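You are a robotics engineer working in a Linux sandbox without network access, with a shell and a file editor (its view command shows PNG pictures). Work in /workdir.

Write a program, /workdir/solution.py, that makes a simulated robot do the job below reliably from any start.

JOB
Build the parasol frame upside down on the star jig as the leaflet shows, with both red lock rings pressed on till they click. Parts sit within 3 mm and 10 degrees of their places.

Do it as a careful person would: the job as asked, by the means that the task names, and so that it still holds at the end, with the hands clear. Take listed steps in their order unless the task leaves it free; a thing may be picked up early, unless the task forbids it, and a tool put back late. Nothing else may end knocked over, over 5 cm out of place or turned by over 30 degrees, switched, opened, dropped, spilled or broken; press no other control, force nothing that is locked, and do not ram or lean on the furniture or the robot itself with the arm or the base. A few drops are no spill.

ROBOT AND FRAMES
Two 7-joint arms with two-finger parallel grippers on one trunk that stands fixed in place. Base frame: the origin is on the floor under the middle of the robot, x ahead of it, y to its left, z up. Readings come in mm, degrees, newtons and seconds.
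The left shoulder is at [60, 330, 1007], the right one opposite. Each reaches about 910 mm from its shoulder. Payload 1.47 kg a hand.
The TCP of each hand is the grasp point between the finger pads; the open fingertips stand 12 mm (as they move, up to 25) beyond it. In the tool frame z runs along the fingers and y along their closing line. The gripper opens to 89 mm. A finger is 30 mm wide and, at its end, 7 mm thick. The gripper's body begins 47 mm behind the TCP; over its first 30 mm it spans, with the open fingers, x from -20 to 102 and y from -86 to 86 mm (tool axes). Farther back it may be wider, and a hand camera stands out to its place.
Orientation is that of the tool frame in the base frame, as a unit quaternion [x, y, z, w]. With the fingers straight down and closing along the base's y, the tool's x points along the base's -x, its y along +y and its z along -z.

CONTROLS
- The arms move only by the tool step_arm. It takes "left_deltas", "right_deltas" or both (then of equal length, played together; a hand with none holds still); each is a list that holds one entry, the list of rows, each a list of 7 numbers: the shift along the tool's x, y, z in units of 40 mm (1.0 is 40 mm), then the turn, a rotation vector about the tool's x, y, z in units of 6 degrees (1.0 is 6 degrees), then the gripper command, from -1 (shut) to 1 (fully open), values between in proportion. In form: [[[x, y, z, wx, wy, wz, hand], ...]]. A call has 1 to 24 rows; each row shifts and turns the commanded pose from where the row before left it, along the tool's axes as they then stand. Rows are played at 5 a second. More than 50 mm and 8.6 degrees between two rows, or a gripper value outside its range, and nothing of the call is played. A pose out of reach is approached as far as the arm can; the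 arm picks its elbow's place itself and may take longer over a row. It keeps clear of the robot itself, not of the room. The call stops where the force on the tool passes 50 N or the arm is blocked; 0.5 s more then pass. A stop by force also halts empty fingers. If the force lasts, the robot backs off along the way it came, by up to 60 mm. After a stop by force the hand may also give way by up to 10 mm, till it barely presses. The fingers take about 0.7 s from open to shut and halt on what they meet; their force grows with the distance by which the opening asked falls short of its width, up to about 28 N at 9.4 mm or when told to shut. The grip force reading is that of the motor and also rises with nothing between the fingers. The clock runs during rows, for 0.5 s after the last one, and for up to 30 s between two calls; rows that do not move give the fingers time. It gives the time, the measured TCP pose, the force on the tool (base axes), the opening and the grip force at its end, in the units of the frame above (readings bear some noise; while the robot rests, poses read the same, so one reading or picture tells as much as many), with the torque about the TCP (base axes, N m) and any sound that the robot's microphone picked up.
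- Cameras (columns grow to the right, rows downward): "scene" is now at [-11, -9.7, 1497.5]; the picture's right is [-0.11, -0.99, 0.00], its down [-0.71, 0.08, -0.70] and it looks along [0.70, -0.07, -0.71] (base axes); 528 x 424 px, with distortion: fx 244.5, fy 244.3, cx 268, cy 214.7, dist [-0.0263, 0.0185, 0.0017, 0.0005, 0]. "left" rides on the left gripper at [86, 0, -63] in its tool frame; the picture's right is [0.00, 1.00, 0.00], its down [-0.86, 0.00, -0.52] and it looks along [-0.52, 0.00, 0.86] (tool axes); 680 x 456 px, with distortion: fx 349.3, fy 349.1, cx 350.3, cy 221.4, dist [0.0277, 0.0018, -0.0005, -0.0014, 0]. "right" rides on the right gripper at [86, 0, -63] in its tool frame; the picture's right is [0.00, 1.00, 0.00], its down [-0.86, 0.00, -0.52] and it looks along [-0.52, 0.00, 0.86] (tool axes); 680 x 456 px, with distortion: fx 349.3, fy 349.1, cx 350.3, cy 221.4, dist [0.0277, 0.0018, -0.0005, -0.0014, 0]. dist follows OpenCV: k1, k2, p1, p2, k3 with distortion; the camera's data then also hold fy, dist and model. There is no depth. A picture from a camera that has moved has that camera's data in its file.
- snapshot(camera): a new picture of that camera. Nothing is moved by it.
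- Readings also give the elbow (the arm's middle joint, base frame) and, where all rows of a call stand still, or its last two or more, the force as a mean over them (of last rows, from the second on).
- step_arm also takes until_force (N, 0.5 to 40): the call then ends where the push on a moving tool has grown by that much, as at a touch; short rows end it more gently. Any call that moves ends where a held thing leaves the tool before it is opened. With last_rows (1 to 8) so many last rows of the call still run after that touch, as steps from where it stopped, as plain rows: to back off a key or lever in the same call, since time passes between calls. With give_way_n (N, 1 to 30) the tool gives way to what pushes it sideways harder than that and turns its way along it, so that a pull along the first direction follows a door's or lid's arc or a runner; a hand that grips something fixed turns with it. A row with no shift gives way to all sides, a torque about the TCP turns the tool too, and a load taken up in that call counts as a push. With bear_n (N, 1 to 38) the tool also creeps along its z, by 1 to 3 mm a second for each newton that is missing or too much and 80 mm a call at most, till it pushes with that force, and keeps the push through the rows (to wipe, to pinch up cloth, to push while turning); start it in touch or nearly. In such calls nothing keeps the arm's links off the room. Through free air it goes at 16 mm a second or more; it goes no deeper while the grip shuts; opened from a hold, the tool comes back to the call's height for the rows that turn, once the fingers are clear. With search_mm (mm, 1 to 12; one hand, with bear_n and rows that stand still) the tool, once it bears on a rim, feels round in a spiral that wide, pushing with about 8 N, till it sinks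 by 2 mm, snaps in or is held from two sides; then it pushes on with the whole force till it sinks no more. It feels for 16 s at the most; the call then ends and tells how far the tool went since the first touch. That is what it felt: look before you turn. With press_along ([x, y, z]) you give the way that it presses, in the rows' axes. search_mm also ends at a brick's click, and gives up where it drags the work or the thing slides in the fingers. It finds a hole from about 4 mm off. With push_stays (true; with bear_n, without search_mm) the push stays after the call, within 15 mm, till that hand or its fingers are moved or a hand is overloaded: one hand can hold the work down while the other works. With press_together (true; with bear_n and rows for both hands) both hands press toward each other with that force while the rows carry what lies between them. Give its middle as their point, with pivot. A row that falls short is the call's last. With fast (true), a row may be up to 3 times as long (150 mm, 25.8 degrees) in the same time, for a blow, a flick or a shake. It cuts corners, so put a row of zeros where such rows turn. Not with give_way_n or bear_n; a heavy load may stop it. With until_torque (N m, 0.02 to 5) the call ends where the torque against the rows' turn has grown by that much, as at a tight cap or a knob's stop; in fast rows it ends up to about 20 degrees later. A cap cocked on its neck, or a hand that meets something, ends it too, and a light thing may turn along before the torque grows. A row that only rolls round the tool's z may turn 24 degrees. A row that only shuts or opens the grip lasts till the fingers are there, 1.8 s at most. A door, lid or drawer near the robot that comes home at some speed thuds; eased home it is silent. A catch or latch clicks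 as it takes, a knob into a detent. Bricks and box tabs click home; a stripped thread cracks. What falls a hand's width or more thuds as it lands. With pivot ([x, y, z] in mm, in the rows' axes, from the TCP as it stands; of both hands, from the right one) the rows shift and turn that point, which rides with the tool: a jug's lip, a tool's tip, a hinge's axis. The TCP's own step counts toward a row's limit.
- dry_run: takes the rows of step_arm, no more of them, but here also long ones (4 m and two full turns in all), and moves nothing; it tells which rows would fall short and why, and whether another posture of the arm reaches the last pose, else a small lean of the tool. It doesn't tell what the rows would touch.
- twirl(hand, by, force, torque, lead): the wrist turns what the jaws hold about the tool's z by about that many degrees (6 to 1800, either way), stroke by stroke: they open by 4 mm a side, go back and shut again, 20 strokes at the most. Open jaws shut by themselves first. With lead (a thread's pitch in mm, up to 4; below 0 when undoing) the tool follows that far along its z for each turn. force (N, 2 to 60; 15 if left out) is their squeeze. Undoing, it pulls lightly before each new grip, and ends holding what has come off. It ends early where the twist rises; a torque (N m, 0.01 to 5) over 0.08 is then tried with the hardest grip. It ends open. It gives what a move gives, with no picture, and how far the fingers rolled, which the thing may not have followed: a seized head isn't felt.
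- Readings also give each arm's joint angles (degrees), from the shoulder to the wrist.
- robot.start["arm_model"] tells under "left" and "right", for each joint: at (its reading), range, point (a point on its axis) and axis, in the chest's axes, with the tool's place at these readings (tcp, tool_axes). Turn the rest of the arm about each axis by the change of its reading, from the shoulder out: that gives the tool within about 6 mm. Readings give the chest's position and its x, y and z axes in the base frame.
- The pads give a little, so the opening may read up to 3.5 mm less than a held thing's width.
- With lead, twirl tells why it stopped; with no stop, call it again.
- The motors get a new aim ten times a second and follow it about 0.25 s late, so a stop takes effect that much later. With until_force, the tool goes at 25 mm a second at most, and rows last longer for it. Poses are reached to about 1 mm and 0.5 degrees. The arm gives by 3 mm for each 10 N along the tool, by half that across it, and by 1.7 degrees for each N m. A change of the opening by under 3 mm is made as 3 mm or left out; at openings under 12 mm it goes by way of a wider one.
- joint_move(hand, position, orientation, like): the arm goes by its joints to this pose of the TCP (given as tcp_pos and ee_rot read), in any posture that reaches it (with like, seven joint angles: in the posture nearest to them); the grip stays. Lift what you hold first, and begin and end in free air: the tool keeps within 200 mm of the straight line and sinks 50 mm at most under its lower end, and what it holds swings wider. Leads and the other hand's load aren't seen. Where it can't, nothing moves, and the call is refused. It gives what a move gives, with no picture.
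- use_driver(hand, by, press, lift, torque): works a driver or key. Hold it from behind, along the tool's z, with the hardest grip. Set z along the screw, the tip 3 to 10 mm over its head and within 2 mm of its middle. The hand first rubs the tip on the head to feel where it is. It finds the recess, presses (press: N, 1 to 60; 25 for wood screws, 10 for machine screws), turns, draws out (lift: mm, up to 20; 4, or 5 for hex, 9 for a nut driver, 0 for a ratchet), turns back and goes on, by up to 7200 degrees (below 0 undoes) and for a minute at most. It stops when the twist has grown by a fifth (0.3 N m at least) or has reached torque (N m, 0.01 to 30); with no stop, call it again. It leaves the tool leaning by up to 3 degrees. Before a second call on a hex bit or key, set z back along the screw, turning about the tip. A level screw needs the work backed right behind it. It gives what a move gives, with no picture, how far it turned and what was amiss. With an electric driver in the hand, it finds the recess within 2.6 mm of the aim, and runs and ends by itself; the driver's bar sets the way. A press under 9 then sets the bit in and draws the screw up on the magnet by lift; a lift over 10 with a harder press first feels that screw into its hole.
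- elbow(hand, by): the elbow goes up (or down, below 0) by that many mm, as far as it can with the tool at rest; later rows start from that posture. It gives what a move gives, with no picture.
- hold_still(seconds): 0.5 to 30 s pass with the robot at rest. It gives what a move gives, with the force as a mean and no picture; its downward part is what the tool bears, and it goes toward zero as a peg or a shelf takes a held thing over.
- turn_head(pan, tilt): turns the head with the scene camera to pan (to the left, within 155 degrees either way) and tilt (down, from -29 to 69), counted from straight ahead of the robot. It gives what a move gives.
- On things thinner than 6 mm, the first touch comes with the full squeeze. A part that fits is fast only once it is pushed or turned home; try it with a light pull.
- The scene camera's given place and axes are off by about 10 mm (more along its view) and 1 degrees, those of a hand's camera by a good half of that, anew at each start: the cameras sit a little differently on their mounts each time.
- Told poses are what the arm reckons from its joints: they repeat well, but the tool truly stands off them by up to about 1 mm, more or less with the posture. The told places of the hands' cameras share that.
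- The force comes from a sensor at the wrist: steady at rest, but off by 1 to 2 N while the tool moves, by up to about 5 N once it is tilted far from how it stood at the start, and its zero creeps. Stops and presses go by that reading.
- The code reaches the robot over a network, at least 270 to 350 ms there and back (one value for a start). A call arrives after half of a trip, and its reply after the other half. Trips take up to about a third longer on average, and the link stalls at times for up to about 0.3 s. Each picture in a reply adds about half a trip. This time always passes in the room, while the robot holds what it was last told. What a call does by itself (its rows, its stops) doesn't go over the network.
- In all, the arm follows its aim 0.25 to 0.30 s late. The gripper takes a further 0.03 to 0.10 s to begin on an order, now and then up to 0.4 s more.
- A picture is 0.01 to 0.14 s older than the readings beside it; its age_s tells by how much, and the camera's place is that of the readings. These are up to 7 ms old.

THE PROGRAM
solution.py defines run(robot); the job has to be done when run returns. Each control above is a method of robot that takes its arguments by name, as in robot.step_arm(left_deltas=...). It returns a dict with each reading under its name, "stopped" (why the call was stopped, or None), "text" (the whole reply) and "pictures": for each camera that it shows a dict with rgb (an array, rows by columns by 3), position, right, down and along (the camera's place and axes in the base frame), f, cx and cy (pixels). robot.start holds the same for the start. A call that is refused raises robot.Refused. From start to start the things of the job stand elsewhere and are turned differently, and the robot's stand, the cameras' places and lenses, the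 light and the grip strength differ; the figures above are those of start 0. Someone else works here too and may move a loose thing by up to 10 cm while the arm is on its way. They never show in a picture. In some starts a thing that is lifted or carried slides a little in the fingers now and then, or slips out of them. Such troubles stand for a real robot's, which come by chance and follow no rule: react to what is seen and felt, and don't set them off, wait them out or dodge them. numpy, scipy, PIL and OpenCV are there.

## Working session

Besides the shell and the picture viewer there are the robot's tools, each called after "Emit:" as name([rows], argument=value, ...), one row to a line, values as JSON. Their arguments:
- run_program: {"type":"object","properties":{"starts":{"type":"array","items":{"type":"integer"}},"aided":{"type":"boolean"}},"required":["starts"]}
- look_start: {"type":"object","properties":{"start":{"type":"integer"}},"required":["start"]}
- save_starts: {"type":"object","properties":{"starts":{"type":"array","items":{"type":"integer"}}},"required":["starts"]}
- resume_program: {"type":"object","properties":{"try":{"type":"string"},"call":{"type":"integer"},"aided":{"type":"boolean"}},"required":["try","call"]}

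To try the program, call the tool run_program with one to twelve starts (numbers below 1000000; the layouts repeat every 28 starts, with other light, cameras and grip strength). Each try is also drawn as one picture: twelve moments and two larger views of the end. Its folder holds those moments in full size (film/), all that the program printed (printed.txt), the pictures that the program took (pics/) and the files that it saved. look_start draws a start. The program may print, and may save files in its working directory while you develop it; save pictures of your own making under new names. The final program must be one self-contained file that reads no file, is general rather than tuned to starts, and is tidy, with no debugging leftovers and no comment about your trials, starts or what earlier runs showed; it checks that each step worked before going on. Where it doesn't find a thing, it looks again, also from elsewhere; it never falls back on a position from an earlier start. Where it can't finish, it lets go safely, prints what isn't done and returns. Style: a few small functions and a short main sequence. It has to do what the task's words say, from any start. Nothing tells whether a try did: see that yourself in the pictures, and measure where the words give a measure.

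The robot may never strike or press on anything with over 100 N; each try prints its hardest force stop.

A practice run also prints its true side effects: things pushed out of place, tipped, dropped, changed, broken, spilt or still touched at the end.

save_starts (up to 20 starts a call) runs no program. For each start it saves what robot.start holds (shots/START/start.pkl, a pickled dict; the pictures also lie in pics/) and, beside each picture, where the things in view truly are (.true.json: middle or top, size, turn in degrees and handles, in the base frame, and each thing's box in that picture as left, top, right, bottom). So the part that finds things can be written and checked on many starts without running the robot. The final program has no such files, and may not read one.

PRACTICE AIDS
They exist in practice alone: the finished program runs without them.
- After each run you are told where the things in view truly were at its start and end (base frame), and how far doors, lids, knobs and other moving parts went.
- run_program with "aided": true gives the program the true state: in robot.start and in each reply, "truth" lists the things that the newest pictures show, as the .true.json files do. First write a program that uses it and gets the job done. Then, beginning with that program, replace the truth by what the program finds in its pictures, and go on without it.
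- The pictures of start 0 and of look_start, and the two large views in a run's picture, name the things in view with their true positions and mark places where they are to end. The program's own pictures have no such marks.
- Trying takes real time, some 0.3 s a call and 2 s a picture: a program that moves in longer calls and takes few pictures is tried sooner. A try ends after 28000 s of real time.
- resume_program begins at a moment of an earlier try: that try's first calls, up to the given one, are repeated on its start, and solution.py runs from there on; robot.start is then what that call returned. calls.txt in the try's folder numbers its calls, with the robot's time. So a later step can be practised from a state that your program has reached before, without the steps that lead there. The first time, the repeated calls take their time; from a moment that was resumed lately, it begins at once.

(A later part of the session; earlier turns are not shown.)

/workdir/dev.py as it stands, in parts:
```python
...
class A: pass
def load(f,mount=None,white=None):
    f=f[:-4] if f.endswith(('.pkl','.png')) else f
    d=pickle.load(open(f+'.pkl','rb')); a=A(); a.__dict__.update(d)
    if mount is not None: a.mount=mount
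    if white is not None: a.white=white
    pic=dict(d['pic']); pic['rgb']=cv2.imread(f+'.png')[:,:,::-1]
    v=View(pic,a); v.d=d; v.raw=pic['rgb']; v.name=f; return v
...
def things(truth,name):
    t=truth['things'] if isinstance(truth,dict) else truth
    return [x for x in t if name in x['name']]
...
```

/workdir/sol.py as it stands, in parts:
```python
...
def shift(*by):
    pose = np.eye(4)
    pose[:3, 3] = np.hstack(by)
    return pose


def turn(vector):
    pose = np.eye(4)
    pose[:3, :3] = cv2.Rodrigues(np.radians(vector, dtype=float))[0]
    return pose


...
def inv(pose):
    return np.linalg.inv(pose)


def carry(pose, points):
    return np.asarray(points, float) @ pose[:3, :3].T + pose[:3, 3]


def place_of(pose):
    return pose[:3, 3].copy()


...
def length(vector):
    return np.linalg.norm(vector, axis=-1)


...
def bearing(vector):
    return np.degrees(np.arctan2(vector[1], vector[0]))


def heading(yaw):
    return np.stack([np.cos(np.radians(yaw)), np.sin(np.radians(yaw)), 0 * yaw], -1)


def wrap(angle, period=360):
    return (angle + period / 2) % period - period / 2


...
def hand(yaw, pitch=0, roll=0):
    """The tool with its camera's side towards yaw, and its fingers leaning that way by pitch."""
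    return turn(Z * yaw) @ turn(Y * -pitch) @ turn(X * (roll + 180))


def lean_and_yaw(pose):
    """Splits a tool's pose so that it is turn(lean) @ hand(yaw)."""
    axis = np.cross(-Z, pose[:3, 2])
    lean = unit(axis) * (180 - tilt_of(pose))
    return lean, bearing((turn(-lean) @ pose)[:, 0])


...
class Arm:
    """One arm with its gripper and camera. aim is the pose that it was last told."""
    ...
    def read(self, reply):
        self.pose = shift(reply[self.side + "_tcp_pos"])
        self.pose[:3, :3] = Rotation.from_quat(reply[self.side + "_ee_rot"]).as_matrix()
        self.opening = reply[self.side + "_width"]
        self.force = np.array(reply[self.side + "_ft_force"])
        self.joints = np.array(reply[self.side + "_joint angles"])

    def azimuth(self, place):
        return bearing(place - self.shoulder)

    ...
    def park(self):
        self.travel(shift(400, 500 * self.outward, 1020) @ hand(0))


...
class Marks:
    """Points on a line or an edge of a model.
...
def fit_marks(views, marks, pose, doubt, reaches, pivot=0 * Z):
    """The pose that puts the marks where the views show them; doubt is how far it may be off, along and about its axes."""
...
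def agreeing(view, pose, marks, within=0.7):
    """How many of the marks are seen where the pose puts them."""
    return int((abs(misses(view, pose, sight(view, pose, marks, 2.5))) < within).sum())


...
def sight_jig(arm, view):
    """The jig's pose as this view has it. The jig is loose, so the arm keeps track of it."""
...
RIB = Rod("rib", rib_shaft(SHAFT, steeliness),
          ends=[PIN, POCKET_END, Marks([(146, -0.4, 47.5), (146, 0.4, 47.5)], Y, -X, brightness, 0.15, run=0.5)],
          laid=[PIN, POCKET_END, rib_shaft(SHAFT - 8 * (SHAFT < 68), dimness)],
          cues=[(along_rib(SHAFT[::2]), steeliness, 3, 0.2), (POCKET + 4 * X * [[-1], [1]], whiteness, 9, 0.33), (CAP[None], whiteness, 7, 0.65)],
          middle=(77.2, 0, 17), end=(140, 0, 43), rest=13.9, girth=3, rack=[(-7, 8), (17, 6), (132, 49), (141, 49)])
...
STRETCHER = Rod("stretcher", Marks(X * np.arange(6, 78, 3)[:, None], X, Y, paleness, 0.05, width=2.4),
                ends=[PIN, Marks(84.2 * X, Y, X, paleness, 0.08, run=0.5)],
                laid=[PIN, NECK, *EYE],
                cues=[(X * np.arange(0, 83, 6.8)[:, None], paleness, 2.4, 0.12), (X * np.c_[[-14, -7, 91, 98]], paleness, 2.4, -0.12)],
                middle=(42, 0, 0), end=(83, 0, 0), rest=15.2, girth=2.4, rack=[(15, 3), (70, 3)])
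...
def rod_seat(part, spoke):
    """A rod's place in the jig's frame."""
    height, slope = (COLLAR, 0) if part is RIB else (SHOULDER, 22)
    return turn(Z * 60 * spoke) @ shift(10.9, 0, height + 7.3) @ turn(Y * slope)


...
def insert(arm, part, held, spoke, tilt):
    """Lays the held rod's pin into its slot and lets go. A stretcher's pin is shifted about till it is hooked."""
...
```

View /workdir/pics/a.png

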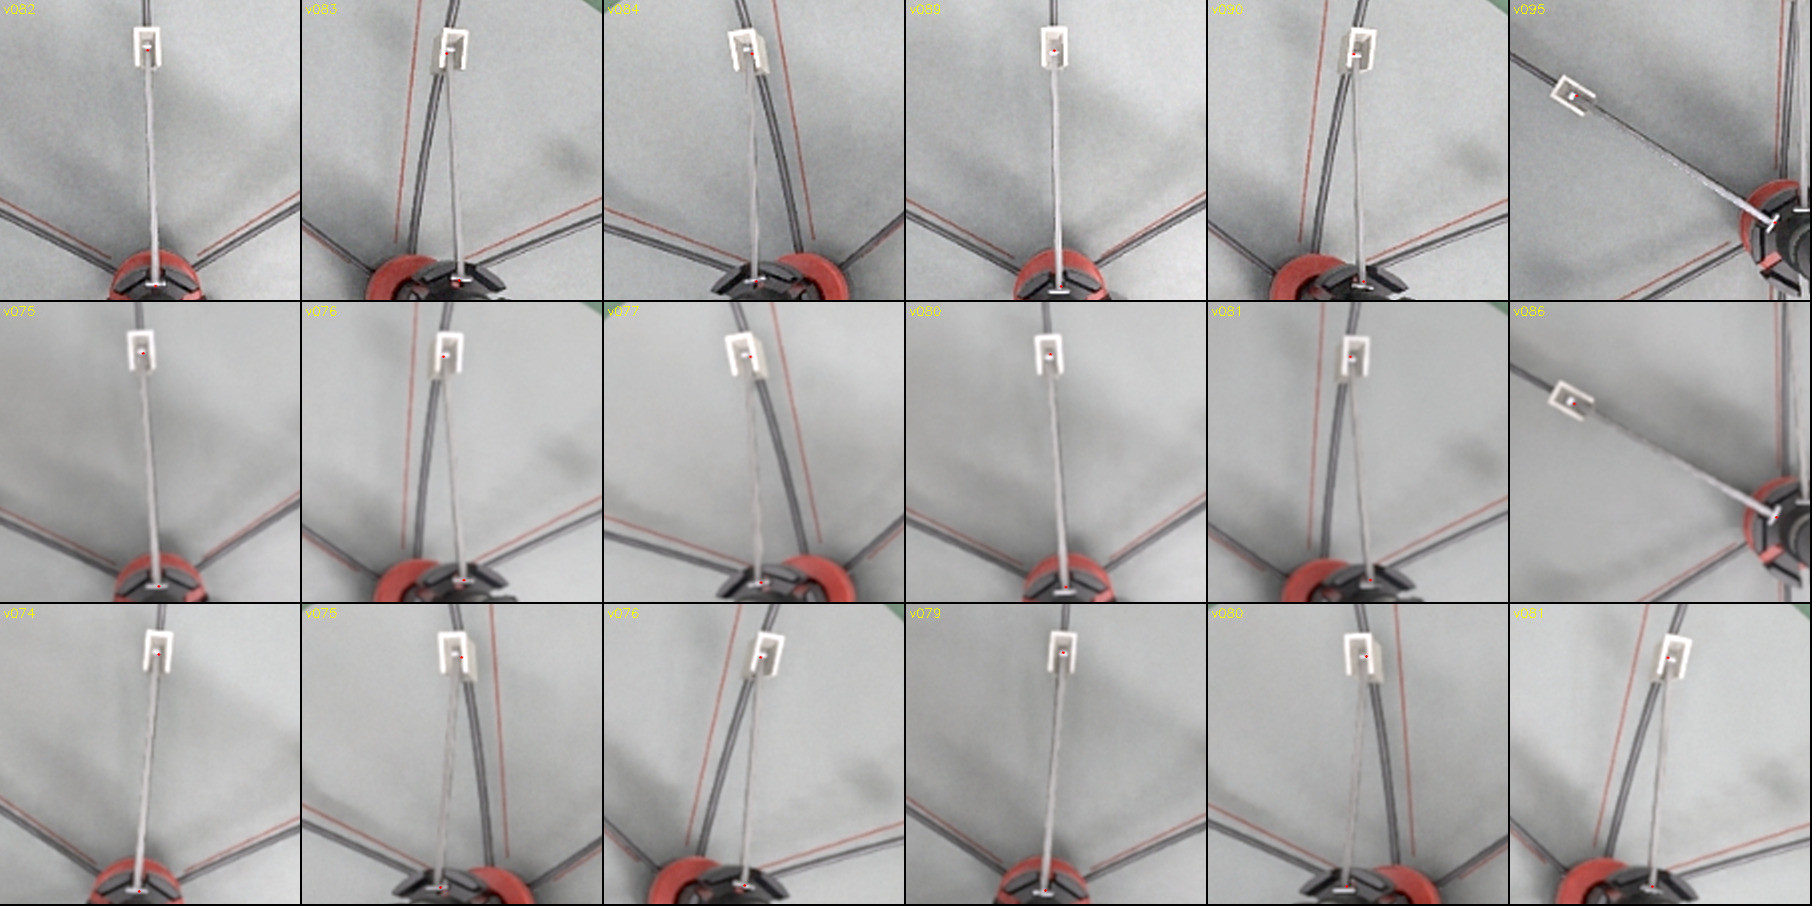

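```bash
cd /workdir && cat > mkspoke.py <<'P'
from dev import *
import sys
def groups(run,kind):
    out=[];last=None
    for f in sorted(glob.glob(run+'/v[0-9]*.pkl')):
        d=pickle.load(open(f,'rb'))
        n=int(f[-7:-4])
        if d['tag'].startswith('after '+kind):
            if last is not None and n==last[0]+1 and d['tag']==last[1] and len(out[-1])<3: out[-1].append(f)
            else: out.append([f])
            last=(n,d['tag'])
    return out
def loadgroup(g,part):
    vs=[]
    for f in g:
        v=load(f); a=A(); a.jig=v.d['jig']; j=sight_jig(a,v); v.camera=inv(j)@v.camera; v.j=j; vs.append(v)
    k=int(vs[0].d['tag'].split()[-1]); tr=[t for v in vs for t in things(v.d['truth'],part.name) if 'holder' not in t['name']]
    J=things(vs[0].d['truth'],'jig')[0]
    j=shift(J['centre'][:2],745.8)@turn(Z*bearing(vs[0].j[:,0])); F=j@turn(Z*60*k); m=carry(j@rod_seat(part,k),part.middle)
    t=min(tr,key=lambda t:length(np.array(t['centre'])-m)) if tr else None
    lab=None if t is None else (carry(inv(F),t['centre']).round(1),t['foot_top_z'],round(wrap(t['yaw']-bearing(F[:,0]))),t['tilt'])
    return vs,k,lab
if __name__=='__main__':
    for run in sys.argv[2:]:
        for g in groups(run,sys.argv[1]):
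            vs,k,lab=loadgroup(g,RIB if sys.argv[1]=='rib' else STRETCHER)
            print(g[0][5:-4],len(g),k,lab)
P
python3 mkspoke.py stretcher runs/027* runs/028* > /tmp/st.txt; wc -l /tmp/st.txt; grep -v '\[783.0, 817.0\], -\?[012], 21' /tmp/st.txt
```

```text
84 /tmp/st.txt
027_start12/v109 3 0 (array([53.5,  2.6, 60.2]), [790.0, 823.0], 0, 20)
027_start12/v114 3 0 (array([51. , -1.7, 57.2]), [783.0, 824.0], 2, 26)
027_start12/v119 3 0 (array([49.6, -2.1, 58.2]), [783.0, 825.0], 1, 26)
027_start12/v124 3 0 (array([49.6, -2.1, 61.2]), [789.0, 825.0], 0, 21)
027_start12/v129 3 0 (array([49.9,  2.4, 58.2]), [790.0, 817.0], 0, 16)
027_start12/v134 3 0 (array([49.6, -2.1, 61.2]), [790.0, 825.0], 0, 21)
027_start12/v139 3 0 (array([48.7, -1.6, 61.2]), [789.0, 825.0], 0, 22)
028_start12/v110 3 2 (array([46.1,  0.1, 58.2]), [783.0, 826.0], 0, 28)
028_start12/v114 3 2 (array([47.9,  1.1, 55.2]), [783.0, 818.0], -3, 22)
028_start12/v121 3 2 (array([50.6,  0.3, 57.2]), [783.0, 824.0], 0, 26)
028_start3/v148 3 2 (array([46.6, -0.8, 58.2]), [783.0, 826.0], 0, 28)
028_start3/v157 3 2 (array([46.1,  0.1, 58.2]), [783.0, 826.0], 0, 28)
028_start3/v170 3 2 (array([51. ,  1.7, 57.2]), [783.0, 822.0], -1, 24)
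028_start4/v087 3 0 (array([47. , -0.8, 58.2]), [783.0, 826.0], 0, 28)
028_start4/v097 3 0 (array([41.7,  0. , 58.2]), [777.0, 831.0], 0, 36)
028_start4/v101 3 0 (array([41.7,  0. , 58.2]), [777.0, 831.0], 0, 36)
028_start4/v110 3 0 (array([44.3, -1.4, 58.2]), [778.0, 829.0], 0, 34)
028_start4/v115 3 0 (array([39.9,  1.1, 59.2]), [776.0, 833.0], 0, 39)
028_start7/v128 3 2 (array([46.1,  0.1, 58.2]), [783.0, 826.0], 0, 28)
```

```bash
cd /workdir && for s in 1 3 12; do echo == $s; grep -B7 -A6 'TROUBLE.*finds no way' runs/028_start$s/log.txt | cut -c1-260; done
```

```text
== 1
#285 step_arm right n=7 {'until_force': 3} t=612.0 [422.3, -475.1, 779.0] F [-0.1, -2.4, 1.9] w 29.2 gf 0.1 j [61, -48, -109, 148, -3, 24, -99]  
#286 step_arm right n=2  t=613.5 [422.3, -475.3, 779.3] F [-0.1, -2.5, 2.8] w 16.8 gf 24.9 j [61, -48, -109, 148, -3, 24, -99]  
#287 step_arm right n=7  t=615.8 [422.6, -475.8, 839.0] F [-0.3, -2.3, 1.2] w 16.8 gf 24.8 j [50, -45, -95, 148, -1, 32, -95]  
#288 look v068 right inhand runner
in_hand [ 0.63  0.09  1.31 -0.45  0.25 -0.05] 0.103695884
#289 step_arm right n=17  t=621.2 [558.9, -67.5, 924.3] F [-0.9, -2.2, 0.7] w 16.8 gf 24.5 j [168, -10, -133, 138, 38, -14, -39]  
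#290 step_arm right n=5  t=623.1 [558.4, -67.7, 995.0] F [-0.8, -2.4, 1.2] w 16.8 gf 24.8 j [167, 3, -135, 136, 34, 1, -32]  
TROUBLE runner the right arm finds no way to [559. -68. 904.]
#291 step_arm right n=2  t=625.1 [558.4, -67.7, 994.8] F [-0.8, -2.4, 1.0] w 16.8 gf 24.8 j [167, 3, -135, 136, 35, 1, -32]  
#292 joint_move right n=0 {'hand': 'right', 'position': [422.3, -475.3, 995.0], 'like': [-21.853196723604846, 0.0, 0.0, 100.0, 0.0, 70.0, -72.321437763897], 'orientation': [0.8361145555417013, 0.39405398909501244, 0.3450472747151758, -0.16302233559006862]} t=6
#293 step_arm right n=5  t=632.7 [422.3, -475.3, 925.1] F [0.1, -2.3, 1.6] w 16.8 gf 24.7 j [-12, -11, -31, 142, 47, 60, -122]  
#294 step_arm right n=6  t=634.9 [422.5, -475.5, 809.4] F [-0.3, -2.1, 1.5] w 16.8 gf 24.8 j [-11, 10, -31, 143, 66, 57, -145]  
#295 step_arm right n=16 {'until_force': 3} t=638.9 [422.1, -475.6, 779.9] F [-0.2, -2.3, 1.3] w 16.8 gf 25.1 j [-12, 16, -30, 142, 71, 57, -150]  
#296 step_arm right n=2  t=640.4 [422.0, -475.6, 780.1] F [-0.3, -2.3, 1.7] w 26.9 gf 0.1 j [-12, 16, -30, 142, 71, 57, -150]  
== 3
#313 step_arm left n=7 {'until_force': 3} t=661.0 [560.4, 216.8, 778.3] F [0.8, 0.4, -0.9] w 40.5 gf 0.0 j [-20, 23, 28, 131, 105, 20, -146]  
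#314 step_arm left n=2  t=662.5 [560.4, 216.8, 778.5] F [0.8, 0.4, -0.9] w 32.7 gf 28.2 j [-20, 23, 28, 131, 105, 20, -146]  
#315 step_arm left n=7  t=664.9 [559.9, 216.5, 839.2] F [0.8, 0.3, -1.2] w 32.7 gf 28.1 j [-21, 12, 30, 135, 93, 22, -128]  
#316 look v068 left inhand ring
in_hand [ 0.04 -0.13 -0.11  2.3   1.98  0.  ] 0.11257663
#317 step_arm left n=15  t=669.5 [557.1, -109.5, 925.6] F [0.5, 0.5, -1.2] w 32.7 gf 28.7 j [32, 29, 24, 98, 107, -18, -108]  
#318 step_arm left n=5  t=671.5 [557.0, -109.3, 995.0] F [0.3, 0.3, -0.9] w 32.7 gf 28.7 j [16, 32, 46, 86, 120, -32, -130]  
TROUBLE ring the left arm finds no way to [ 558. -110.  895.]
#319 step_arm left n=2  t=673.5 [556.9, -109.4, 994.9] F [0.4, 0.2, -1.0] w 32.7 gf 28.0 j [16, 32, 46, 86, 120, -32, -130]  
#320 step_arm left n=2  t=675.9 [556.9, -109.4, 995.0] F [0.3, 0.1, -1.0] w 42.4 gf 0.1 j [16, 32, 46, 86, 120, -32, -130]  ['heard: thud']
#321 step_arm left n=2  t=677.2 [556.9, -109.4, 995.0] F [0.2, 0.2, -1.0] w 42.4 gf 0.0 j [16, 32, 46, 86, 120, -32, -130]  
#322 step_arm left n=2  t=679.0 [556.9, -109.4, 994.9] F [0.3, 0.1, -1.0] w 88.8 gf 0.0 j [16, 32, 46, 86, 120, -32, -130]  
#323 joint_move left n=0 {'hand': 'left', 'position': [533.9127115936383, -88.18464226480835, 995.0], 'like': [41.42545793510665, 0.0, 0.0, 100.0, 0.0, 70.0, 0.0], 'orientation': [0.9013466603750767, -0.34081937765002773, 0.24996555162837622, 0.094517578513551
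#324 step_arm left n=4  t=684.6 [533.7, -88.2, 978.1] F [0.0, 0.1, -0.8] w 88.8 gf 0.1 j [5, 16, 38, 112, -20, 26, 14]  
== 12
#222 step_arm left n=7 {'until_force': 3} t=474.1 [443.0, 279.9, 779.5] F [1.3, 0.3, -0.2] w 40.7 gf 0.1 j [-71, -51, 115, 158, 39, 0, 57]  
#223 step_arm left n=2  t=475.6 [443.1, 280.9, 779.9] F [1.3, 0.2, 0.0] w 32.9 gf 27.8 j [-71, -51, 115, 158, 39, 0, 57]  
#224 step_arm left n=7  t=477.9 [443.3, 279.9, 839.2] F [1.1, 0.1, -0.4] w 32.9 gf 28.6 j [-56, -52, 97, 160, 36, 12, 53]  
#225 look v053 left inhand ring
in_hand [-0.15  0.83 -0.42 -1.3   1.58  0.  ] 0.10783931
#226 step_arm left n=21  t=483.8 [556.7, 38.8, 925.5] F [0.6, -0.1, 0.0] w 32.9 gf 27.8 j [-138, -9, 164, 138, -19, -15, 17]  
#227 step_arm left n=5  t=487.0 [557.4, 38.9, 995.5] F [0.6, -0.1, 0.0] w 32.9 gf 27.7 j [-91, -26, 99, 113, -104, -34, 112]  
TROUBLE ring the left arm finds no way to [557.  39. 897.]
#228 step_arm left n=2  t=489.0 [557.3, 38.9, 995.3] F [0.9, -0.2, 0.0] w 32.9 gf 28.1 j [-91, -26, 99, 113, -104, -34, 112]  
#229 step_arm left n=2  t=491.3 [557.3, 38.9, 995.4] F [0.8, -0.2, 0.2] w 42.9 gf 0.1 j [-91, -26, 99, 113, -104, -34, 112]  ['heard: thud']
#230 step_arm left n=2  t=492.6 [557.3, 38.9, 995.4] F [0.8, -0.1, 0.1] w 42.9 gf 0.0 j [-91, -26, 99, 113, -104, -34, 112]  
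#231 step_arm left n=2  t=494.4 [557.3, 38.9, 995.4] F [0.8, -0.1, 0.0] w 88.8 gf 0.1 j [-91, -26, 99, 113, -104, -34, 112]  
#232 joint_move left n=0 {'hand': 'left', 'position': [529.7674010849842, 55.66793792900111, 995.0], 'like': [30.28382785225374, 0.0, 0.0, 100.0, 0.0, 70.0, 0.0], 'orientation': [0.9301749423903586, -0.2517106014854143, 0.2579603417942927, 0.06980552779197027]
#233 step_arm left n=4  t=499.6 [530.0, 55.7, 978.2] F [0.6, -0.1, 0.3] w 88.8 gf 0.1 j [27, -3, 4, 132, 0, 21, 0]  
```

```bash
cd /workdir && python3 - <<'P'
import pickle
d=pickle.load(open('shots/1/start.pkl','rb'))
print(d['arm_model']['right'])
P
cat > solution.py <<'P'
import sys; sys.path.insert(0,'/workdir')
from dev import *
def fk(robot,side,q):
    m=robot.start['arm_model'][side]; T=np.eye(4)
    for j,a in zip(m['joints'],q):
        T=T@shift(j['point'])@turn(np.array(j['axis'])*(a-j['at']))@shift(-np.array(j['point']))
    P=shift(m['tcp']); P[:3,:3]=Rotation.from_matrix(np.array(m['tool_axes']).T).as_matrix()
    return shift(0,0,1007)@T@P
def jm(robot,side,P,like):
    try:
        kw=dict(like=list(map(float,like))) if like is not None else {}
        r=robot.joint_move(hand=side,position=place_of(P).tolist(),orientation=Rotation.from_matrix(P[:3,:3]).as_quat().tolist(),**kw)
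        print('  ok',r[side+'_tcp_pos'],np.round(r[side+'_joint angles']),r['clock']); return r
    except robot.Refused as e: print('  refused',str(e)[:400])
def run(robot):
    print(list(robot.start['arm_model']['right']))
P
```

```text
{'at': [56.54, -22.11, -18.49, 114.63, -6.85, 86.45, -140.34], 'range': [[-175.0, 175.0], [-116.0, 118.0], [-175.0, 175.0], [-3.0, 181.0], [-175.0, 175.0], [-95.0, 178.0], [-175.0, 175.0]], 'point': [[60.0, -330.0, 0.0], [60.0, -330.0, 0.0], [-0.8, -422.0, 271.5], [38.5, -392.7, 290.2], [310.9, -178.2, 345.8], [310.9, -178.2, 345.8], [369.3, -129.5, 248.8]], 'axis': [[0.0, 0.0, 1.0], [-0.8343, 0.5514, 0.0], [-0.2075, -0.314, 0.9265], [-0.6292, 0.768, 0.1193], [0.7673, 0.6383, -0.0618], [-0.6395, 0.7688, 0.0002], [-0.0001, 0.0002, -1.0]], 'slides': [False, False, False, False, False, False, False], 'tcp': [369.3, -129.5, 99.1], 'tool_axes': [[-1.0, -0.0017, 0.0001], [-0.0017, 1.0, 0.0002], [-0.0001, 0.0002, -1.0]]}
```

```bash
cd /workdir && cat > kin.py <<'P'
from dev import *
def fk(model,side,q):
    m=model[side]; T=np.eye(4)
    for p,ax,at,a in zip(m['point'],m['axis'],m['at'],q):
        T=T@shift(p)@turn(np.array(ax)*(a-at))@shift(-np.array(p))
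    P=shift(m['tcp']); P[:3,:3]=Rotation.from_matrix(np.array(m['tool_axes']).T).as_matrix()
    return shift(0,0,1007)@T@P
P
cat > solution.py <<'P'
import sys; sys.path.insert(0,'/workdir')
from kin import *
def jm(robot,side,P,like):
    try:
        kw=dict(like=list(map(float,like))) if like is not None else {}
        r=robot.joint_move(hand=side,position=place_of(P).tolist(),orientation=Rotation.from_matrix(P[:3,:3]).as_quat().tolist(),**kw)
        print('  ok',r[side+'_tcp_pos'],np.round(r[side+'_joint angles']),r['clock']); return r
    except robot.Refused as e: print('  refused',str(e)[:300])
def run(robot):
    M=robot.start['arm_model']
    L,R=Arm(robot,'left'),Arm(robot,'right')
    for arm,other,q in ((R,L,[167, 3, -135, 136, 34, 1, -32]),(L,R,[16, 32, 46, 86, 120, -32, -130]),(L,R,[-91, -26, 99, 113, -104, -34, 112])):
        other.park()
        P=fk(M,arm.side,q); print('case',place_of(P),lean_and_yaw(P),arm.azimuth(place_of(P)))
        r=jm(robot,arm.side,P,q)
        if r is None: continue
        az=arm.azimuth(place_of(P))
        halfway = shift(arm.shoulder + 420 * heading(az)) @ hand(az)
        for pose in (P,halfway):
            like = arm.outward * np.array([-az, 0, 0, 0, 0, 0, wrap(lean_and_yaw(pose)[1] - az)]) + [0, 0, 0, 100, 0, 70, 0]
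            r2=jm(robot,arm.side,pose,like); r=r2 or r
        arm.read(r); arm.aim=arm.pose
        r=robot.elbow(hand=arm.side,by=300); print('  elbow',np.round(r[arm.side+'_joint angles']),r['text'][:100])
        arm.read(r); arm.aim=arm.pose
P
```

```text
(no output)
```

Emit:
run_program(starts=[1], aided=true)

```text
start 1: the program ran to its end; ended at 49 s after 16 calls; force stops 0; side effects: none; picture: runs/029_start1/film.png
truly, at the start (base frame, mm): star jig middle [565.0, -65.0, 797.0], turned -90.0 degrees; wide notch middle [436.0, 311.0, 759.0], turned 59.0 degrees; wide runner middle [426.0, -471.0, 758.0], turned 50.0 degrees; curved rib middle [563.0, 311.0, 785.0], turned 7.0 degrees; silver stretcher middle [562.0, -269.0, 761.0], turned 2.0 degrees; curved rib middle [566.0, 286.0, 785.0], turned 7.0 degrees; silver stretcher middle [562.0, -295.0, 761.0], turned 2.0 degrees; curved rib middle [569.0, 260.0, 785.0], turned 7.0 degrees; silver stretcher middle [563.0, -321.0, 761.0], turned 2.0 degrees; curved rib middle [573.0, 234.0, 785.0], turned 7.0 degrees; silver stretcher middle [564.0, -347.0, 761.0], turned 2.0 degrees; curved rib middle [576.0, 208.0, 785.0], turned 7.0 degrees; silver stretcher middle [565.0, -373.0, 761.0], turned 2.0 degrees; curved rib middle [579.0, 182.0, 785.0], turned 7.0 degrees; silver stretcher middle [566.0, -399.0, 761.0], turned 2.0 degrees; red lock ring middle [443.0, 248.0, 753.0], turned 73.0 degrees
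truly, at the end (base frame, mm): star jig middle [565.0, -65.0, 797.0], turned -90.0 degrees; wide notch middle [436.0, 311.0, 759.0], turned 59.0 degrees; wide runner middle [426.0, -471.0, 758.0], turned 50.0 degrees; curved rib middle [563.0, 311.0, 785.0], turned 7.0 degrees; curved rib middle [566.0, 286.0, 785.0], turned 7.0 degrees; curved rib middle [569.0, 260.0, 785.0], turned 7.0 degrees; curved rib middle [573.0, 234.0, 785.0], turned 7.0 degrees; curved rib middle [576.0, 208.0, 785.0], turned 7.0 degrees; curved rib middle [579.0, 182.0, 785.0], turned 7.0 degrees; red lock ring middle [443.0, 248.0, 753.0], turned 73.0 degrees; red lock ring middle [471.0, -268.0, 753.0], turned -7.0 degrees; curved rib holder middle [541.0, 243.0, 775.0], turned -83.0 degrees; stretcher holder middle [545.0, -335.0, 752.0], turned -88.0 degrees
case [558.37 -66.91 992.62] (array([ 23.09, -38.97,   0.  ]), np.float64(31.092416248584144)) 27.829370670607716
  ok [558.4, -66.4, 992.7] [ 159.    3. -126.  136.   37.    2.  -34.] 10.9
  ok [558.8, -66.8, 993.0] [ -2.  -3.  34. 136.  29.   1. -28.] 15.2
  ok [431.2, -134.1, 1007.5] [ 26. -11.   1. 122.   0.  69.  -0.] 17.7
  elbow [ 26. -11.   1. 122.   0.  69.  -0.] clock: 18.9
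left_tcp_pos: [399.5, 499.9, 1020.5]
left_ee_rot: [1.0, 0.001, 0.001, -0.002]
left_ft_fo
case [ 556.28 -112.33  996.66] (array([-30.96, -36.89,   0.  ]), np.float64(-39.246853093667774)) -41.71072772308604
  ok [555.8, -113.0, 996.3] [  14.   33.   49.   86.  117.  -33. -128.] 26.1
  ok [556.1, -112.7, 996.6] [ -1.  21.  41. 111. -63.   9.  52.] 30.9
  ok [373.4, 50.6, 1006.7] [ 40. -11.   2. 122.   0.  69.  -0.] 33.2
  elbow [ 40. -11.   2. 122.   0.  69.  -0.] clock: 34.4
left_tcp_pos: [373.4, 50.5, 1006.7]
left_ee_rot: [0.934, -0.356, 0.001, 0.0]
left_ft_for
case [556.4   37.43 996.32] (array([-23.99, -39.99,   0.  ]), np.float64(-31.3907884617498)) -30.514713741396598
  ok [557.1, 37.4, 996.1] [ -90.  -28.   97.  114. -101.  -36.  110.] 39.5
  ok [556.4, 37.4, 997.4] [ 20.  -1.  12. 136.   5.  -2.  -5.] 44.0
  ok [421.8, 117.0, 1006.8] [ 27. -11.   4. 122.   1.  69.  -1.] 47.2
  elbow [ 27. -11.   4. 122.   1.  69.  -1.] clock: 48.4
left_tcp_pos: [421.8, 117.0, 1006.9]
left_ee_rot: [0.965, -0.264, -0.001, -0.001]
left_f
```

```bash
cd /workdir && sed -n 224,238p runs/028_start12/calls.txt | cut -c1-400; ls runs/028_start12 | head -20; cat runs/028_start12/printed.txt
```

```text
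224 477.9 s step_arm
225 478.3 s snapshot
226 483.8 s step_arm
227 487.0 s step_arm
228 489.0 s step_arm
229 491.3 s step_arm
230 492.6 s step_arm
231 494.4 s step_arm
232 497.9 s joint_move
233 499.6 s step_arm
234 500.0 s snapshot
235 502.6 s step_arm
236 504.5 s step_arm
237 504.9 s snapshot
238 507.9 s step_arm
calls.txt
film
film.png
lockingthenotch.ck
log.txt
notch.ck
pics
printed.txt
rib6.ck
runner.ck
solution.py
v000.pkl
v000.png
v001.pkl
v001.png
v002.pkl
v002.png
v003.pkl
v003.png
v004.pkl
ring: the left arm finds no way to [557.  39. 897.]
stretcher: the fingers are empty
Stopped at stretcher: no attempt worked. Not done: stretcher 3, stretcher 4, stretcher 5, stretcher 6, ring on the runner, locking the runner
```

```bash
cd /workdir && cat > solution.py <<'P'
import sys; sys.path.insert(0,'/workdir')
from kin import *
def jm(robot,side,P,like):
    try:
        kw=dict(like=list(map(float,like))) if like is not None else {}
        r=robot.joint_move(hand=side,position=place_of(P).tolist(),orientation=Rotation.from_matrix(P[:3,:3]).as_quat().tolist(),**kw)
        print('  ok',r[side+'_tcp_pos'],np.round(r[side+'_joint angles']),r['clock'],r[side+'_width']); return r
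    except robot.Refused as e: print('  refused',str(e)[:400])
def run(robot):
    arm=Arm(robot,'left'); P=arm.pose; r=robot.start
    az=arm.azimuth(place_of(P))
    halfway = shift(arm.shoulder + 420 * heading(az)) @ hand(az)
    for pose in (P,halfway,shift(-Z*40)@P,shift(Z*60)@P,shift(0,150,0)@P,P):
        like = arm.outward * np.array([-az, 0, 0, 0, 0, 0, wrap(lean_and_yaw(pose)[1] - az)]) + [0, 0, 0, 100, 0, 70, 0]
        r2=jm(robot,arm.side,pose,like); r=r2 or r
    r=robot.elbow(hand=arm.side,by=300); print('  elbow',np.round(r[arm.side+'_joint angles']))
P
```

```text
(no output)
```

Emit:
resume_program(try="028_start12", call=227, aided=true)

```text
start 12: the program ran to its end; ended at 491 s after 7 calls; force stops 0; side effects: par ring0 is still touched; picture: runs/030_start12/film.png
truly, at the start (base frame, mm): star jig middle [565.0, 35.0, 797.0], turned -90.0 degrees; wide notch middle [402.0, 360.0, 750.0], turned -37.0 degrees; wide runner middle [407.0, -345.0, 762.0], turned -113.0 degrees; curved rib middle [575.0, 390.0, 785.0], turned 0.0 degrees; silver stretcher middle [584.0, -225.0, 761.0], turned -13.0 degrees; curved rib middle [575.0, 364.0, 785.0], turned 0.0 degrees; silver stretcher middle [579.0, -250.0, 761.0], turned -13.0 degrees; curved rib middle [575.0, 338.0, 785.0], turned 0.0 degrees; silver stretcher middle [573.0, -275.0, 761.0], turned -13.0 degrees; curved rib middle [575.0, 312.0, 785.0], turned 0.0 degrees; silver stretcher middle [567.0, -301.0, 761.0], turned -13.0 degrees; curved rib middle [575.0, 286.0, 785.0], turned 0.0 degrees; silver stretcher middle [561.0, -326.0, 761.0], turned -13.0 degrees; curved rib middle [575.0, 260.0, 785.0], turned 0.0 degrees; silver stretcher middle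 [556.0, -351.0, 761.0], turned -13.0 degrees; red lock ring middle [450.0, 285.0, 753.0], turned -90.0 degrees
truly, at the end (base frame, mm): star jig middle [565.0, 35.0, 797.0], turned -90.0 degrees; wide notch middle [565.0, 35.0, 770.0], turned -150.0 degrees; wide runner middle [407.0, -345.0, 762.0], turned -113.0 degrees; curved rib middle [640.0, -8.0, 793.0], turned -30.0 degrees; silver stretcher middle [584.0, -225.0, 761.0], turned -13.0 degrees; curved rib middle [565.0, -50.0, 792.0], turned -90.0 degrees; silver stretcher middle [579.0, -250.0, 761.0], turned -13.0 degrees; curved rib middle [491.0, -8.0, 792.0], turned -150.0 degrees; silver stretcher middle [573.0, -275.0, 761.0], turned -13.0 degrees; curved rib middle [491.0, 78.0, 792.0], turned 150.0 degrees; silver stretcher middle [567.0, -301.0, 761.0], turned -13.0 degrees; curved rib middle [565.0, 120.0, 792.0], turned 90.0 degrees; curved rib middle [639.0, 78.0, 792.0], turned 30.0 degrees; red lock ring middle [564.0, 34.0, 968.0], turned -162.0 degrees; red lock ring middle [461.0, -200.0, 753.0], turned 179.0 degrees; parasol leaflet middle [887.0, -8.0, 873.0], turned -100.0 degrees
  refused it found no way there; nothing moved
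  refused it found no way there; nothing moved
  refused it found no way there; nothing moved
  refused it found no way there; nothing moved
  refused it found no way there; nothing moved
  refused it found no way there; nothing moved
  elbow [-101.  -16.  116.  110. -122.  -25.  126.]
```

```bash
cd /workdir && cat > t_sp3.py <<'P'
from mkspoke import *
import os
if not os.path.exists('/tmp/sp_st.pkl'):
    D=[]
    for run in sorted(glob.glob('runs/027*')+glob.glob('runs/028*')):
        for g in groups(run,'stretcher'):
            vs,k,lab=loadgroup(g,STRETCHER); D.append((g,[v.camera for v in vs],k,lab))
    pickle.dump(D,open('/tmp/sp_st.pkl','wb'))
D=pickle.load(open('/tmp/sp_st.pkl','rb'))
def get(d):
    vs=[load(f) for f in d[0]]
    for v,c in zip(vs,d[1]): v.camera=c
    return vs
if __name__=='__main__':
  part=STRETCHER
  EYE1=Marks([(83,-.5,0),(83,.5,0)],Y,X,brightness,0.08,width=2,run=0.3)
  laid=[PIN,NECK,EYE1]
  for d in D:
    vs=get(d); k,lab=d[2:]
    seat=turn(Z*60*k)@shift(10.9,0,SHOULDER+7.3)@turn(Y*20)
    pose=fit_marks(vs,[PIN,NECK],seat,[4,0,0,0,5,3],(7,4,2),part.end)
    off=carry(inv(seat)@pose,0*X)
    good=lab[1][1]<=818 and lab[1][0]==783
    print(d[0][0][5:-4],k,'GOOD' if good else 'bad ',off.round(1),[(agreeing(v,pose,[PIN],1),agreeing(v,pose,[NECK],1),agreeing(v,pose,[EYE1],1.5)) for v in vs],'' if good else lab[1:])
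P
python3 t_sp3.py
```

```text
027_start12/v109 0 bad  [1.1 2.8 6.9] [(2, 4, 0), (2, 2, 0), (2, 0, 0)] ([790.0, 823.0], 0, 20)
027_start12/v114 0 bad  [ 0.4 -2.9  6.9] [(2, 4, 2), (2, 1, 2), (2, 1, 0)] ([783.0, 824.0], 2, 26)
027_start12/v119 0 bad  [-1.4 -3.2  7.7] [(2, 4, 1), (2, 2, 1), (2, 1, 0)] ([783.0, 825.0], 1, 26)
027_start12/v124 0 bad  [-2.6 -2.9  7.7] [(2, 4, 0), (2, 4, 0), (1, 4, 0)] ([789.0, 825.0], 0, 21)
027_start12/v129 0 bad  [-2.1  2.1  1.2] [(2, 4, 0), (2, 2, 0), (2, 3, 0)] ([790.0, 817.0], 0, 16)
027_start12/v134 0 bad  [-2.8 -2.9  7.7] [(2, 4, 0), (2, 4, 0), (2, 2, 0)] ([790.0, 825.0], 0, 21)
027_start12/v139 0 bad  [-3.6 -2.8  7.7] [(2, 4, 0), (2, 4, 0), (1, 2, 0)] ([789.0, 825.0], 0, 22)
028_start1/v082 0 GOOD [ 0.2 -0.1  1.4] [(2, 4, 2), (2, 2, 2), (2, 2, 2)] 
028_start1/v089 0 GOOD [-1.7  0.5  1. ] [(2, 4, 2), (2, 2, 2)] 
028_start1/v095 1 GOOD [0.2 0.8 1. ] [(2, 4, 2), (2, 3, 2), (2, 2, 2)] 
028_start1/v100 1 GOOD [-1.3 -0.   0.3] [(2, 4, 2), (2, 3, 0), (2, 4, 2)] 
028_start1/v107 2 GOOD [0.  0.1 0.4] [(2, 4, 1), (2, 4, 1), (2, 3, 2)] 
028_start1/v112 2 GOOD [-0.7 -0.1  0.5] [(2, 4, 2), (2, 4, 0), (2, 4, 2)] 
028_start1/v117 2 GOOD [-1.2  0.5  0.3] [(2, 4, 1), (2, 4, 0), (2, 4, 2)] 
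028_start1/v124 2 GOOD [-0.2  0.5  0.6] [(2, 4, 0), (2, 4, 1), (2, 4, 2)] 
028_start1/v130 2 GOOD [-1.5  0.1  0.2] [(2, 4, 0), (2, 4, 1), (2, 3, 1)] 
028_start1/v135 2 GOOD [-0.8  0.8  0.9] [(2, 4, 1), (2, 4, 0), (2, 4, 2)] 
028_start1/v140 2 GOOD [-1.3  0.6  0.5] [(2, 4, 1), (2, 4, 1), (2, 4, 2)] 
028_start12/v074 0 GOOD [-0.5 -0.8  1.2] [(2, 4, 2), (2, 1, 2)] 
028_start12/v080 1 GOOD [ 0.1 -0.   1.1] [(2, 4, 2), (2, 3, 0)] 
028_start12/v086 2 GOOD [0.4 0.3 1.3] [(2, 4, 2), (2, 4, 1), (2, 3, 2)] 
028_start12/v091 2 GOOD [-0.2  0.5  0.9] [(2, 4, 2), (2, 4, 0), (2, 3, 2)] 
028_start12/v097 2 GOOD [-1.6 -1.1  1.1] [(2, 4, 2), (2, 2, 0), (2, 3, 1)] 
028_start12/v104 2 GOOD [-0.6 -0.   1.1] [(2, 4, 2), (2, 3, 0), (2, 2, 2)] 
028_start12/v110 2 bad  [-4.4 -0.1  8.7] [(2, 4, 0), (2, 4, 0), (2, 4, 0)] ([783.0, 826.0], 0, 28)
028_start12/v114 2 GOOD [-1.7  3.7  0.7] [(2, 4, 2), (2, 4, 0), (2, 2, 2)] 
028_start12/v121 2 bad  [-0.1  0.6  7.9] [(2, 4, 2), (2, 4, 2), (2, 3, 1)] ([783.0, 824.0], 0, 26)
028_start3/v089 0 GOOD [-0.5  0.5  1.2] [(2, 4, 2), (2, 2, 2), (2, 1, 2)] 
028_start3/v093 0 GOOD [-0.5  0.5  1.4] [(2, 4, 2), (2, 2, 2), (2, 1, 2)] 
028_start3/v098 0 GOOD [-1.4  0.   1.4] [(1, 4, 2), (2, 3, 2), (2, 1, 2)] 
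028_start3/v105 0 GOOD [-0.5 -0.2  1.5] [(2, 4, 2), (2, 2, 2), (2, 1, 2)] 
028_start3/v112 0 GOOD [-1.6 -0.4  1.4] [(2, 4, 2), (2, 3, 2), (2, 1, 2)] 
028_start3/v118 0 GOOD [-1.8 -1.2  0.8] [(2, 4, 2), (2, 2, 1), (2, 1, 2)] 
028_start3/v123 0 GOOD [-1.5  0.7  1.3] [(2, 4, 2), (2, 3, 2)] 
028_start3/v129 1 GOOD [-0.1  0.2  0.7] [(2, 4, 2), (2, 4, 2)] 
028_start3/v135 2 GOOD [0.5 0.1 1.6] [(2, 4, 1), (2, 4, 1), (2, 3, 2)] 
028_start3/v142 2 GOOD [-0.6  0.2  1.1] [(2, 4, 2), (2, 4, 0), (2, 3, 2)] 
028_start3/v148 2 bad  [-4.4  0.2  8.6] [(2, 4, 0), (2, 3, 0), (2, 3, 1)] ([783.0, 826.0], 0, 28)
028_start3/v152 2 GOOD [-1.6  2.   0.8] [(2, 4, 1), (2, 4, 0), (2, 2, 2)] 
028_start3/v157 2 bad  [-4.3  0.2  8.6] [(2, 4, 0), (2, 4, 0), (2, 3, 0)] ([783.0, 826.0], 0, 28)
028_start3/v163 2 GOOD [-1.7  1.7  0.7] [(2, 4, 1), (2, 4, 0), (2, 4, 0)] 
028_start3/v170 2 bad  [0.4 2.3 6. ] [(2, 4, 2), (2, 4, 1), (2, 1, 1)] ([783.0, 822.0], -1, 24)
028_start4/v075 0 GOOD [-0.8  0.3  1.2] [(2, 4, 2), (2, 1, 2), (2, 2, 2)] 
028_start4/v081 0 GOOD [-2.2  1.3  1.4] [(2, 4, 2), (2, 0, 2), (2, 2, 2)] 
028_start4/v087 0 bad  [-3.8 -0.9  7.7] [(2, 4, 0), (2, 2, 0), (2, 2, 0)] ([783.0, 826.0], 0, 28)
028_start4/v097 0 bad  [-7.8 -0.2 12.3] [(2, 4, 0), (2, 2, 0), (2, 3, 0)] ([777.0, 831.0], 0, 36)
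028_start4/v101 0 bad  [-7.6 -0.2 12. ] [(2, 4, 0), (2, 3, 0), (2, 2, 0)] ([777.0, 831.0], 0, 36)
028_start4/v110 0 bad  [-5.5 -1.6 11. ] [(2, 4, 0), (2, 4, 0), (2, 3, 0)] ([778.0, 829.0], 0, 34)
028_start4/v115 0 bad  [-8.3  0.6 13.8] [(2, 4, 0), (1, 3, 0), (2, 3, 0)] ([776.0, 833.0], 0, 39)
028_start7/v075 0 GOOD [-0.6  0.5  1.3] [(2, 4, 2), (2, 2, 2), (2, 1, 2)] 
028_start7/v080 0 GOOD [-1.8  0.4  1.1] [(2, 4, 2), (2, 2, 2)] 
028_start7/v086 1 GOOD [ 0.5 -0.   0.6] [(2, 4, 2), (1, 2, 0)] 
028_start7/v092 2 GOOD [ 0.3 -0.1  0.9] [(2, 4, 2), (2, 4, 0), (2, 2, 2)] 
028_start7/v098 2 GOOD [-1.6  0.6  0.8] [(2, 4, 2), (2, 4, 0), (2, 3, 2)] 
028_start7/v105 2 GOOD [-0.1 -0.6  1.1] [(2, 4, 1), (2, 4, 0), (2, 2, 2)] 
028_start7/v110 2 GOOD [-0.8 -0.   1.3] [(2, 4, 2), (2, 3, 0), (2, 2, 2)] 
028_start7/v115 2 GOOD [-1.2  0.3  1. ] [(2, 4, 1), (2, 3, 0), (2, 3, 2)] 
028_start7/v122 2 GOOD [-0.5  0.   0.8] [(2, 4, 2), (2, 3, 0), (2, 2, 2)] 
028_start7/v128 2 bad  [-4.4 -0.4  8.7] [(2, 4, 0), (2, 2, 0), (2, 4, 0)] ([783.0, 826.0], 0, 28)
028_start8/v074 0 GOOD [-0.5  0.8  1.9] [(2, 4, 2), (2, 1, 1), (2, 2, 2)] 
028_start8/v079 0 GOOD [-1.4  0.5  1.4] [(2, 4, 2), (2, 1, 2), (2, 2, 2)] 
028_start8/v084 0 GOOD [-1.7  0.3  1. ] [(2, 4, 2), (2, 1, 2), (2, 2, 2)] 
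028_start8/v091 1 GOOD [ 0.  -0.4  1.3] [(2, 4, 2), (1, 2, 0), (2, 4, 2)] 
028_start8/v098 1 GOOD [-0.8  0.3  0.5] [(2, 4, 2), (2, 3, 1)] 
028_start8/v104 2 GOOD [-0.2 -0.3  0.2] [(2, 4, 1), (2, 4, 0), (2, 3, 1)] 
028_start8/v109 2 GOOD [-0.9  0.3  1.3] [(2, 4, 2), (2, 3, 0), (2, 3, 2)] 
028_start8/v116 2 GOOD [-0.2 -0.1  1.3] [(2, 4, 2), (2, 4, 1), (2, 2, 2)] 
028_start8/v123 2 GOOD [-0.2  0.   0.9] [(2, 4, 2), (2, 3, 0), (2, 2, 2)] 
028_start8/v128 2 GOOD [-1.   0.5  0.9] [(2, 4, 2), (2, 4, 0), (2, 3, 1)] 
028_start8/v135 2 GOOD [-0.2  0.   1. ] [(2, 4, 2), (2, 4, 0), (2, 3, 1)] 
028_start8/v140 2 GOOD [-1.2 -0.   0.7] [(2, 4, 2), (2, 4, 0)] 
028_start8/v146 3 GOOD [0.6 0.3 1.2] [(2, 4, 2), (2, 4, 2), (2, 4, 2)] 
028_start8/v152 3 GOOD [-1.4 -0.2  0.6] [(2, 4, 2), (2, 4, 0), (2, 4, 2)] 
028_start8/v159 3 GOOD [-0.4  0.8  0.8] [(2, 4, 2), (2, 4, 2), (2, 4, 1)] 
028_start8/v165 3 GOOD [-1.3 -0.4  0.4] [(2, 4, 2), (2, 4, 2), (2, 4, 2)] 
028_start8/v170 3 GOOD [-1.   0.4  0.4] [(2, 4, 2), (2, 4, 2), (2, 4, 2)] 
028_start8/v175 3 GOOD [-0.1  0.   0.5] [(2, 4, 2), (2, 4, 2)] 
028_start8/v181 4 GOOD [0.7 0.  1.7] [(2, 4, 2), (2, 4, 0), (2, 4, 1)] 
028_start8/v186 4 GOOD [-0.8  0.2  0.6] [(2, 4, 1), (2, 4, 0), (2, 4, 0)] 
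028_start8/v191 4 GOOD [-1.1  0.   0.4] [(2, 4, 2), (2, 4, 0), (2, 4, 2)] 
028_start8/v198 4 GOOD [0.1 0.1 1.2] [(2, 4, 2), (2, 4, 0), (2, 4, 2)] 
028_start8/v203 4 GOOD [-1.   0.1  0.6] [(2, 4, 2), (2, 4, 0), (2, 4, 2)] 
028_start8/v210 4 GOOD [ 0.7 -0.3  1.7] [(2, 4, 2), (2, 4, 0), (2, 4, 2)] 
028_start8/v215 4 GOOD [-0.7 -0.3  0.9] [(2, 4, 2), (2, 4, 0), (2, 4, 1)] 
```

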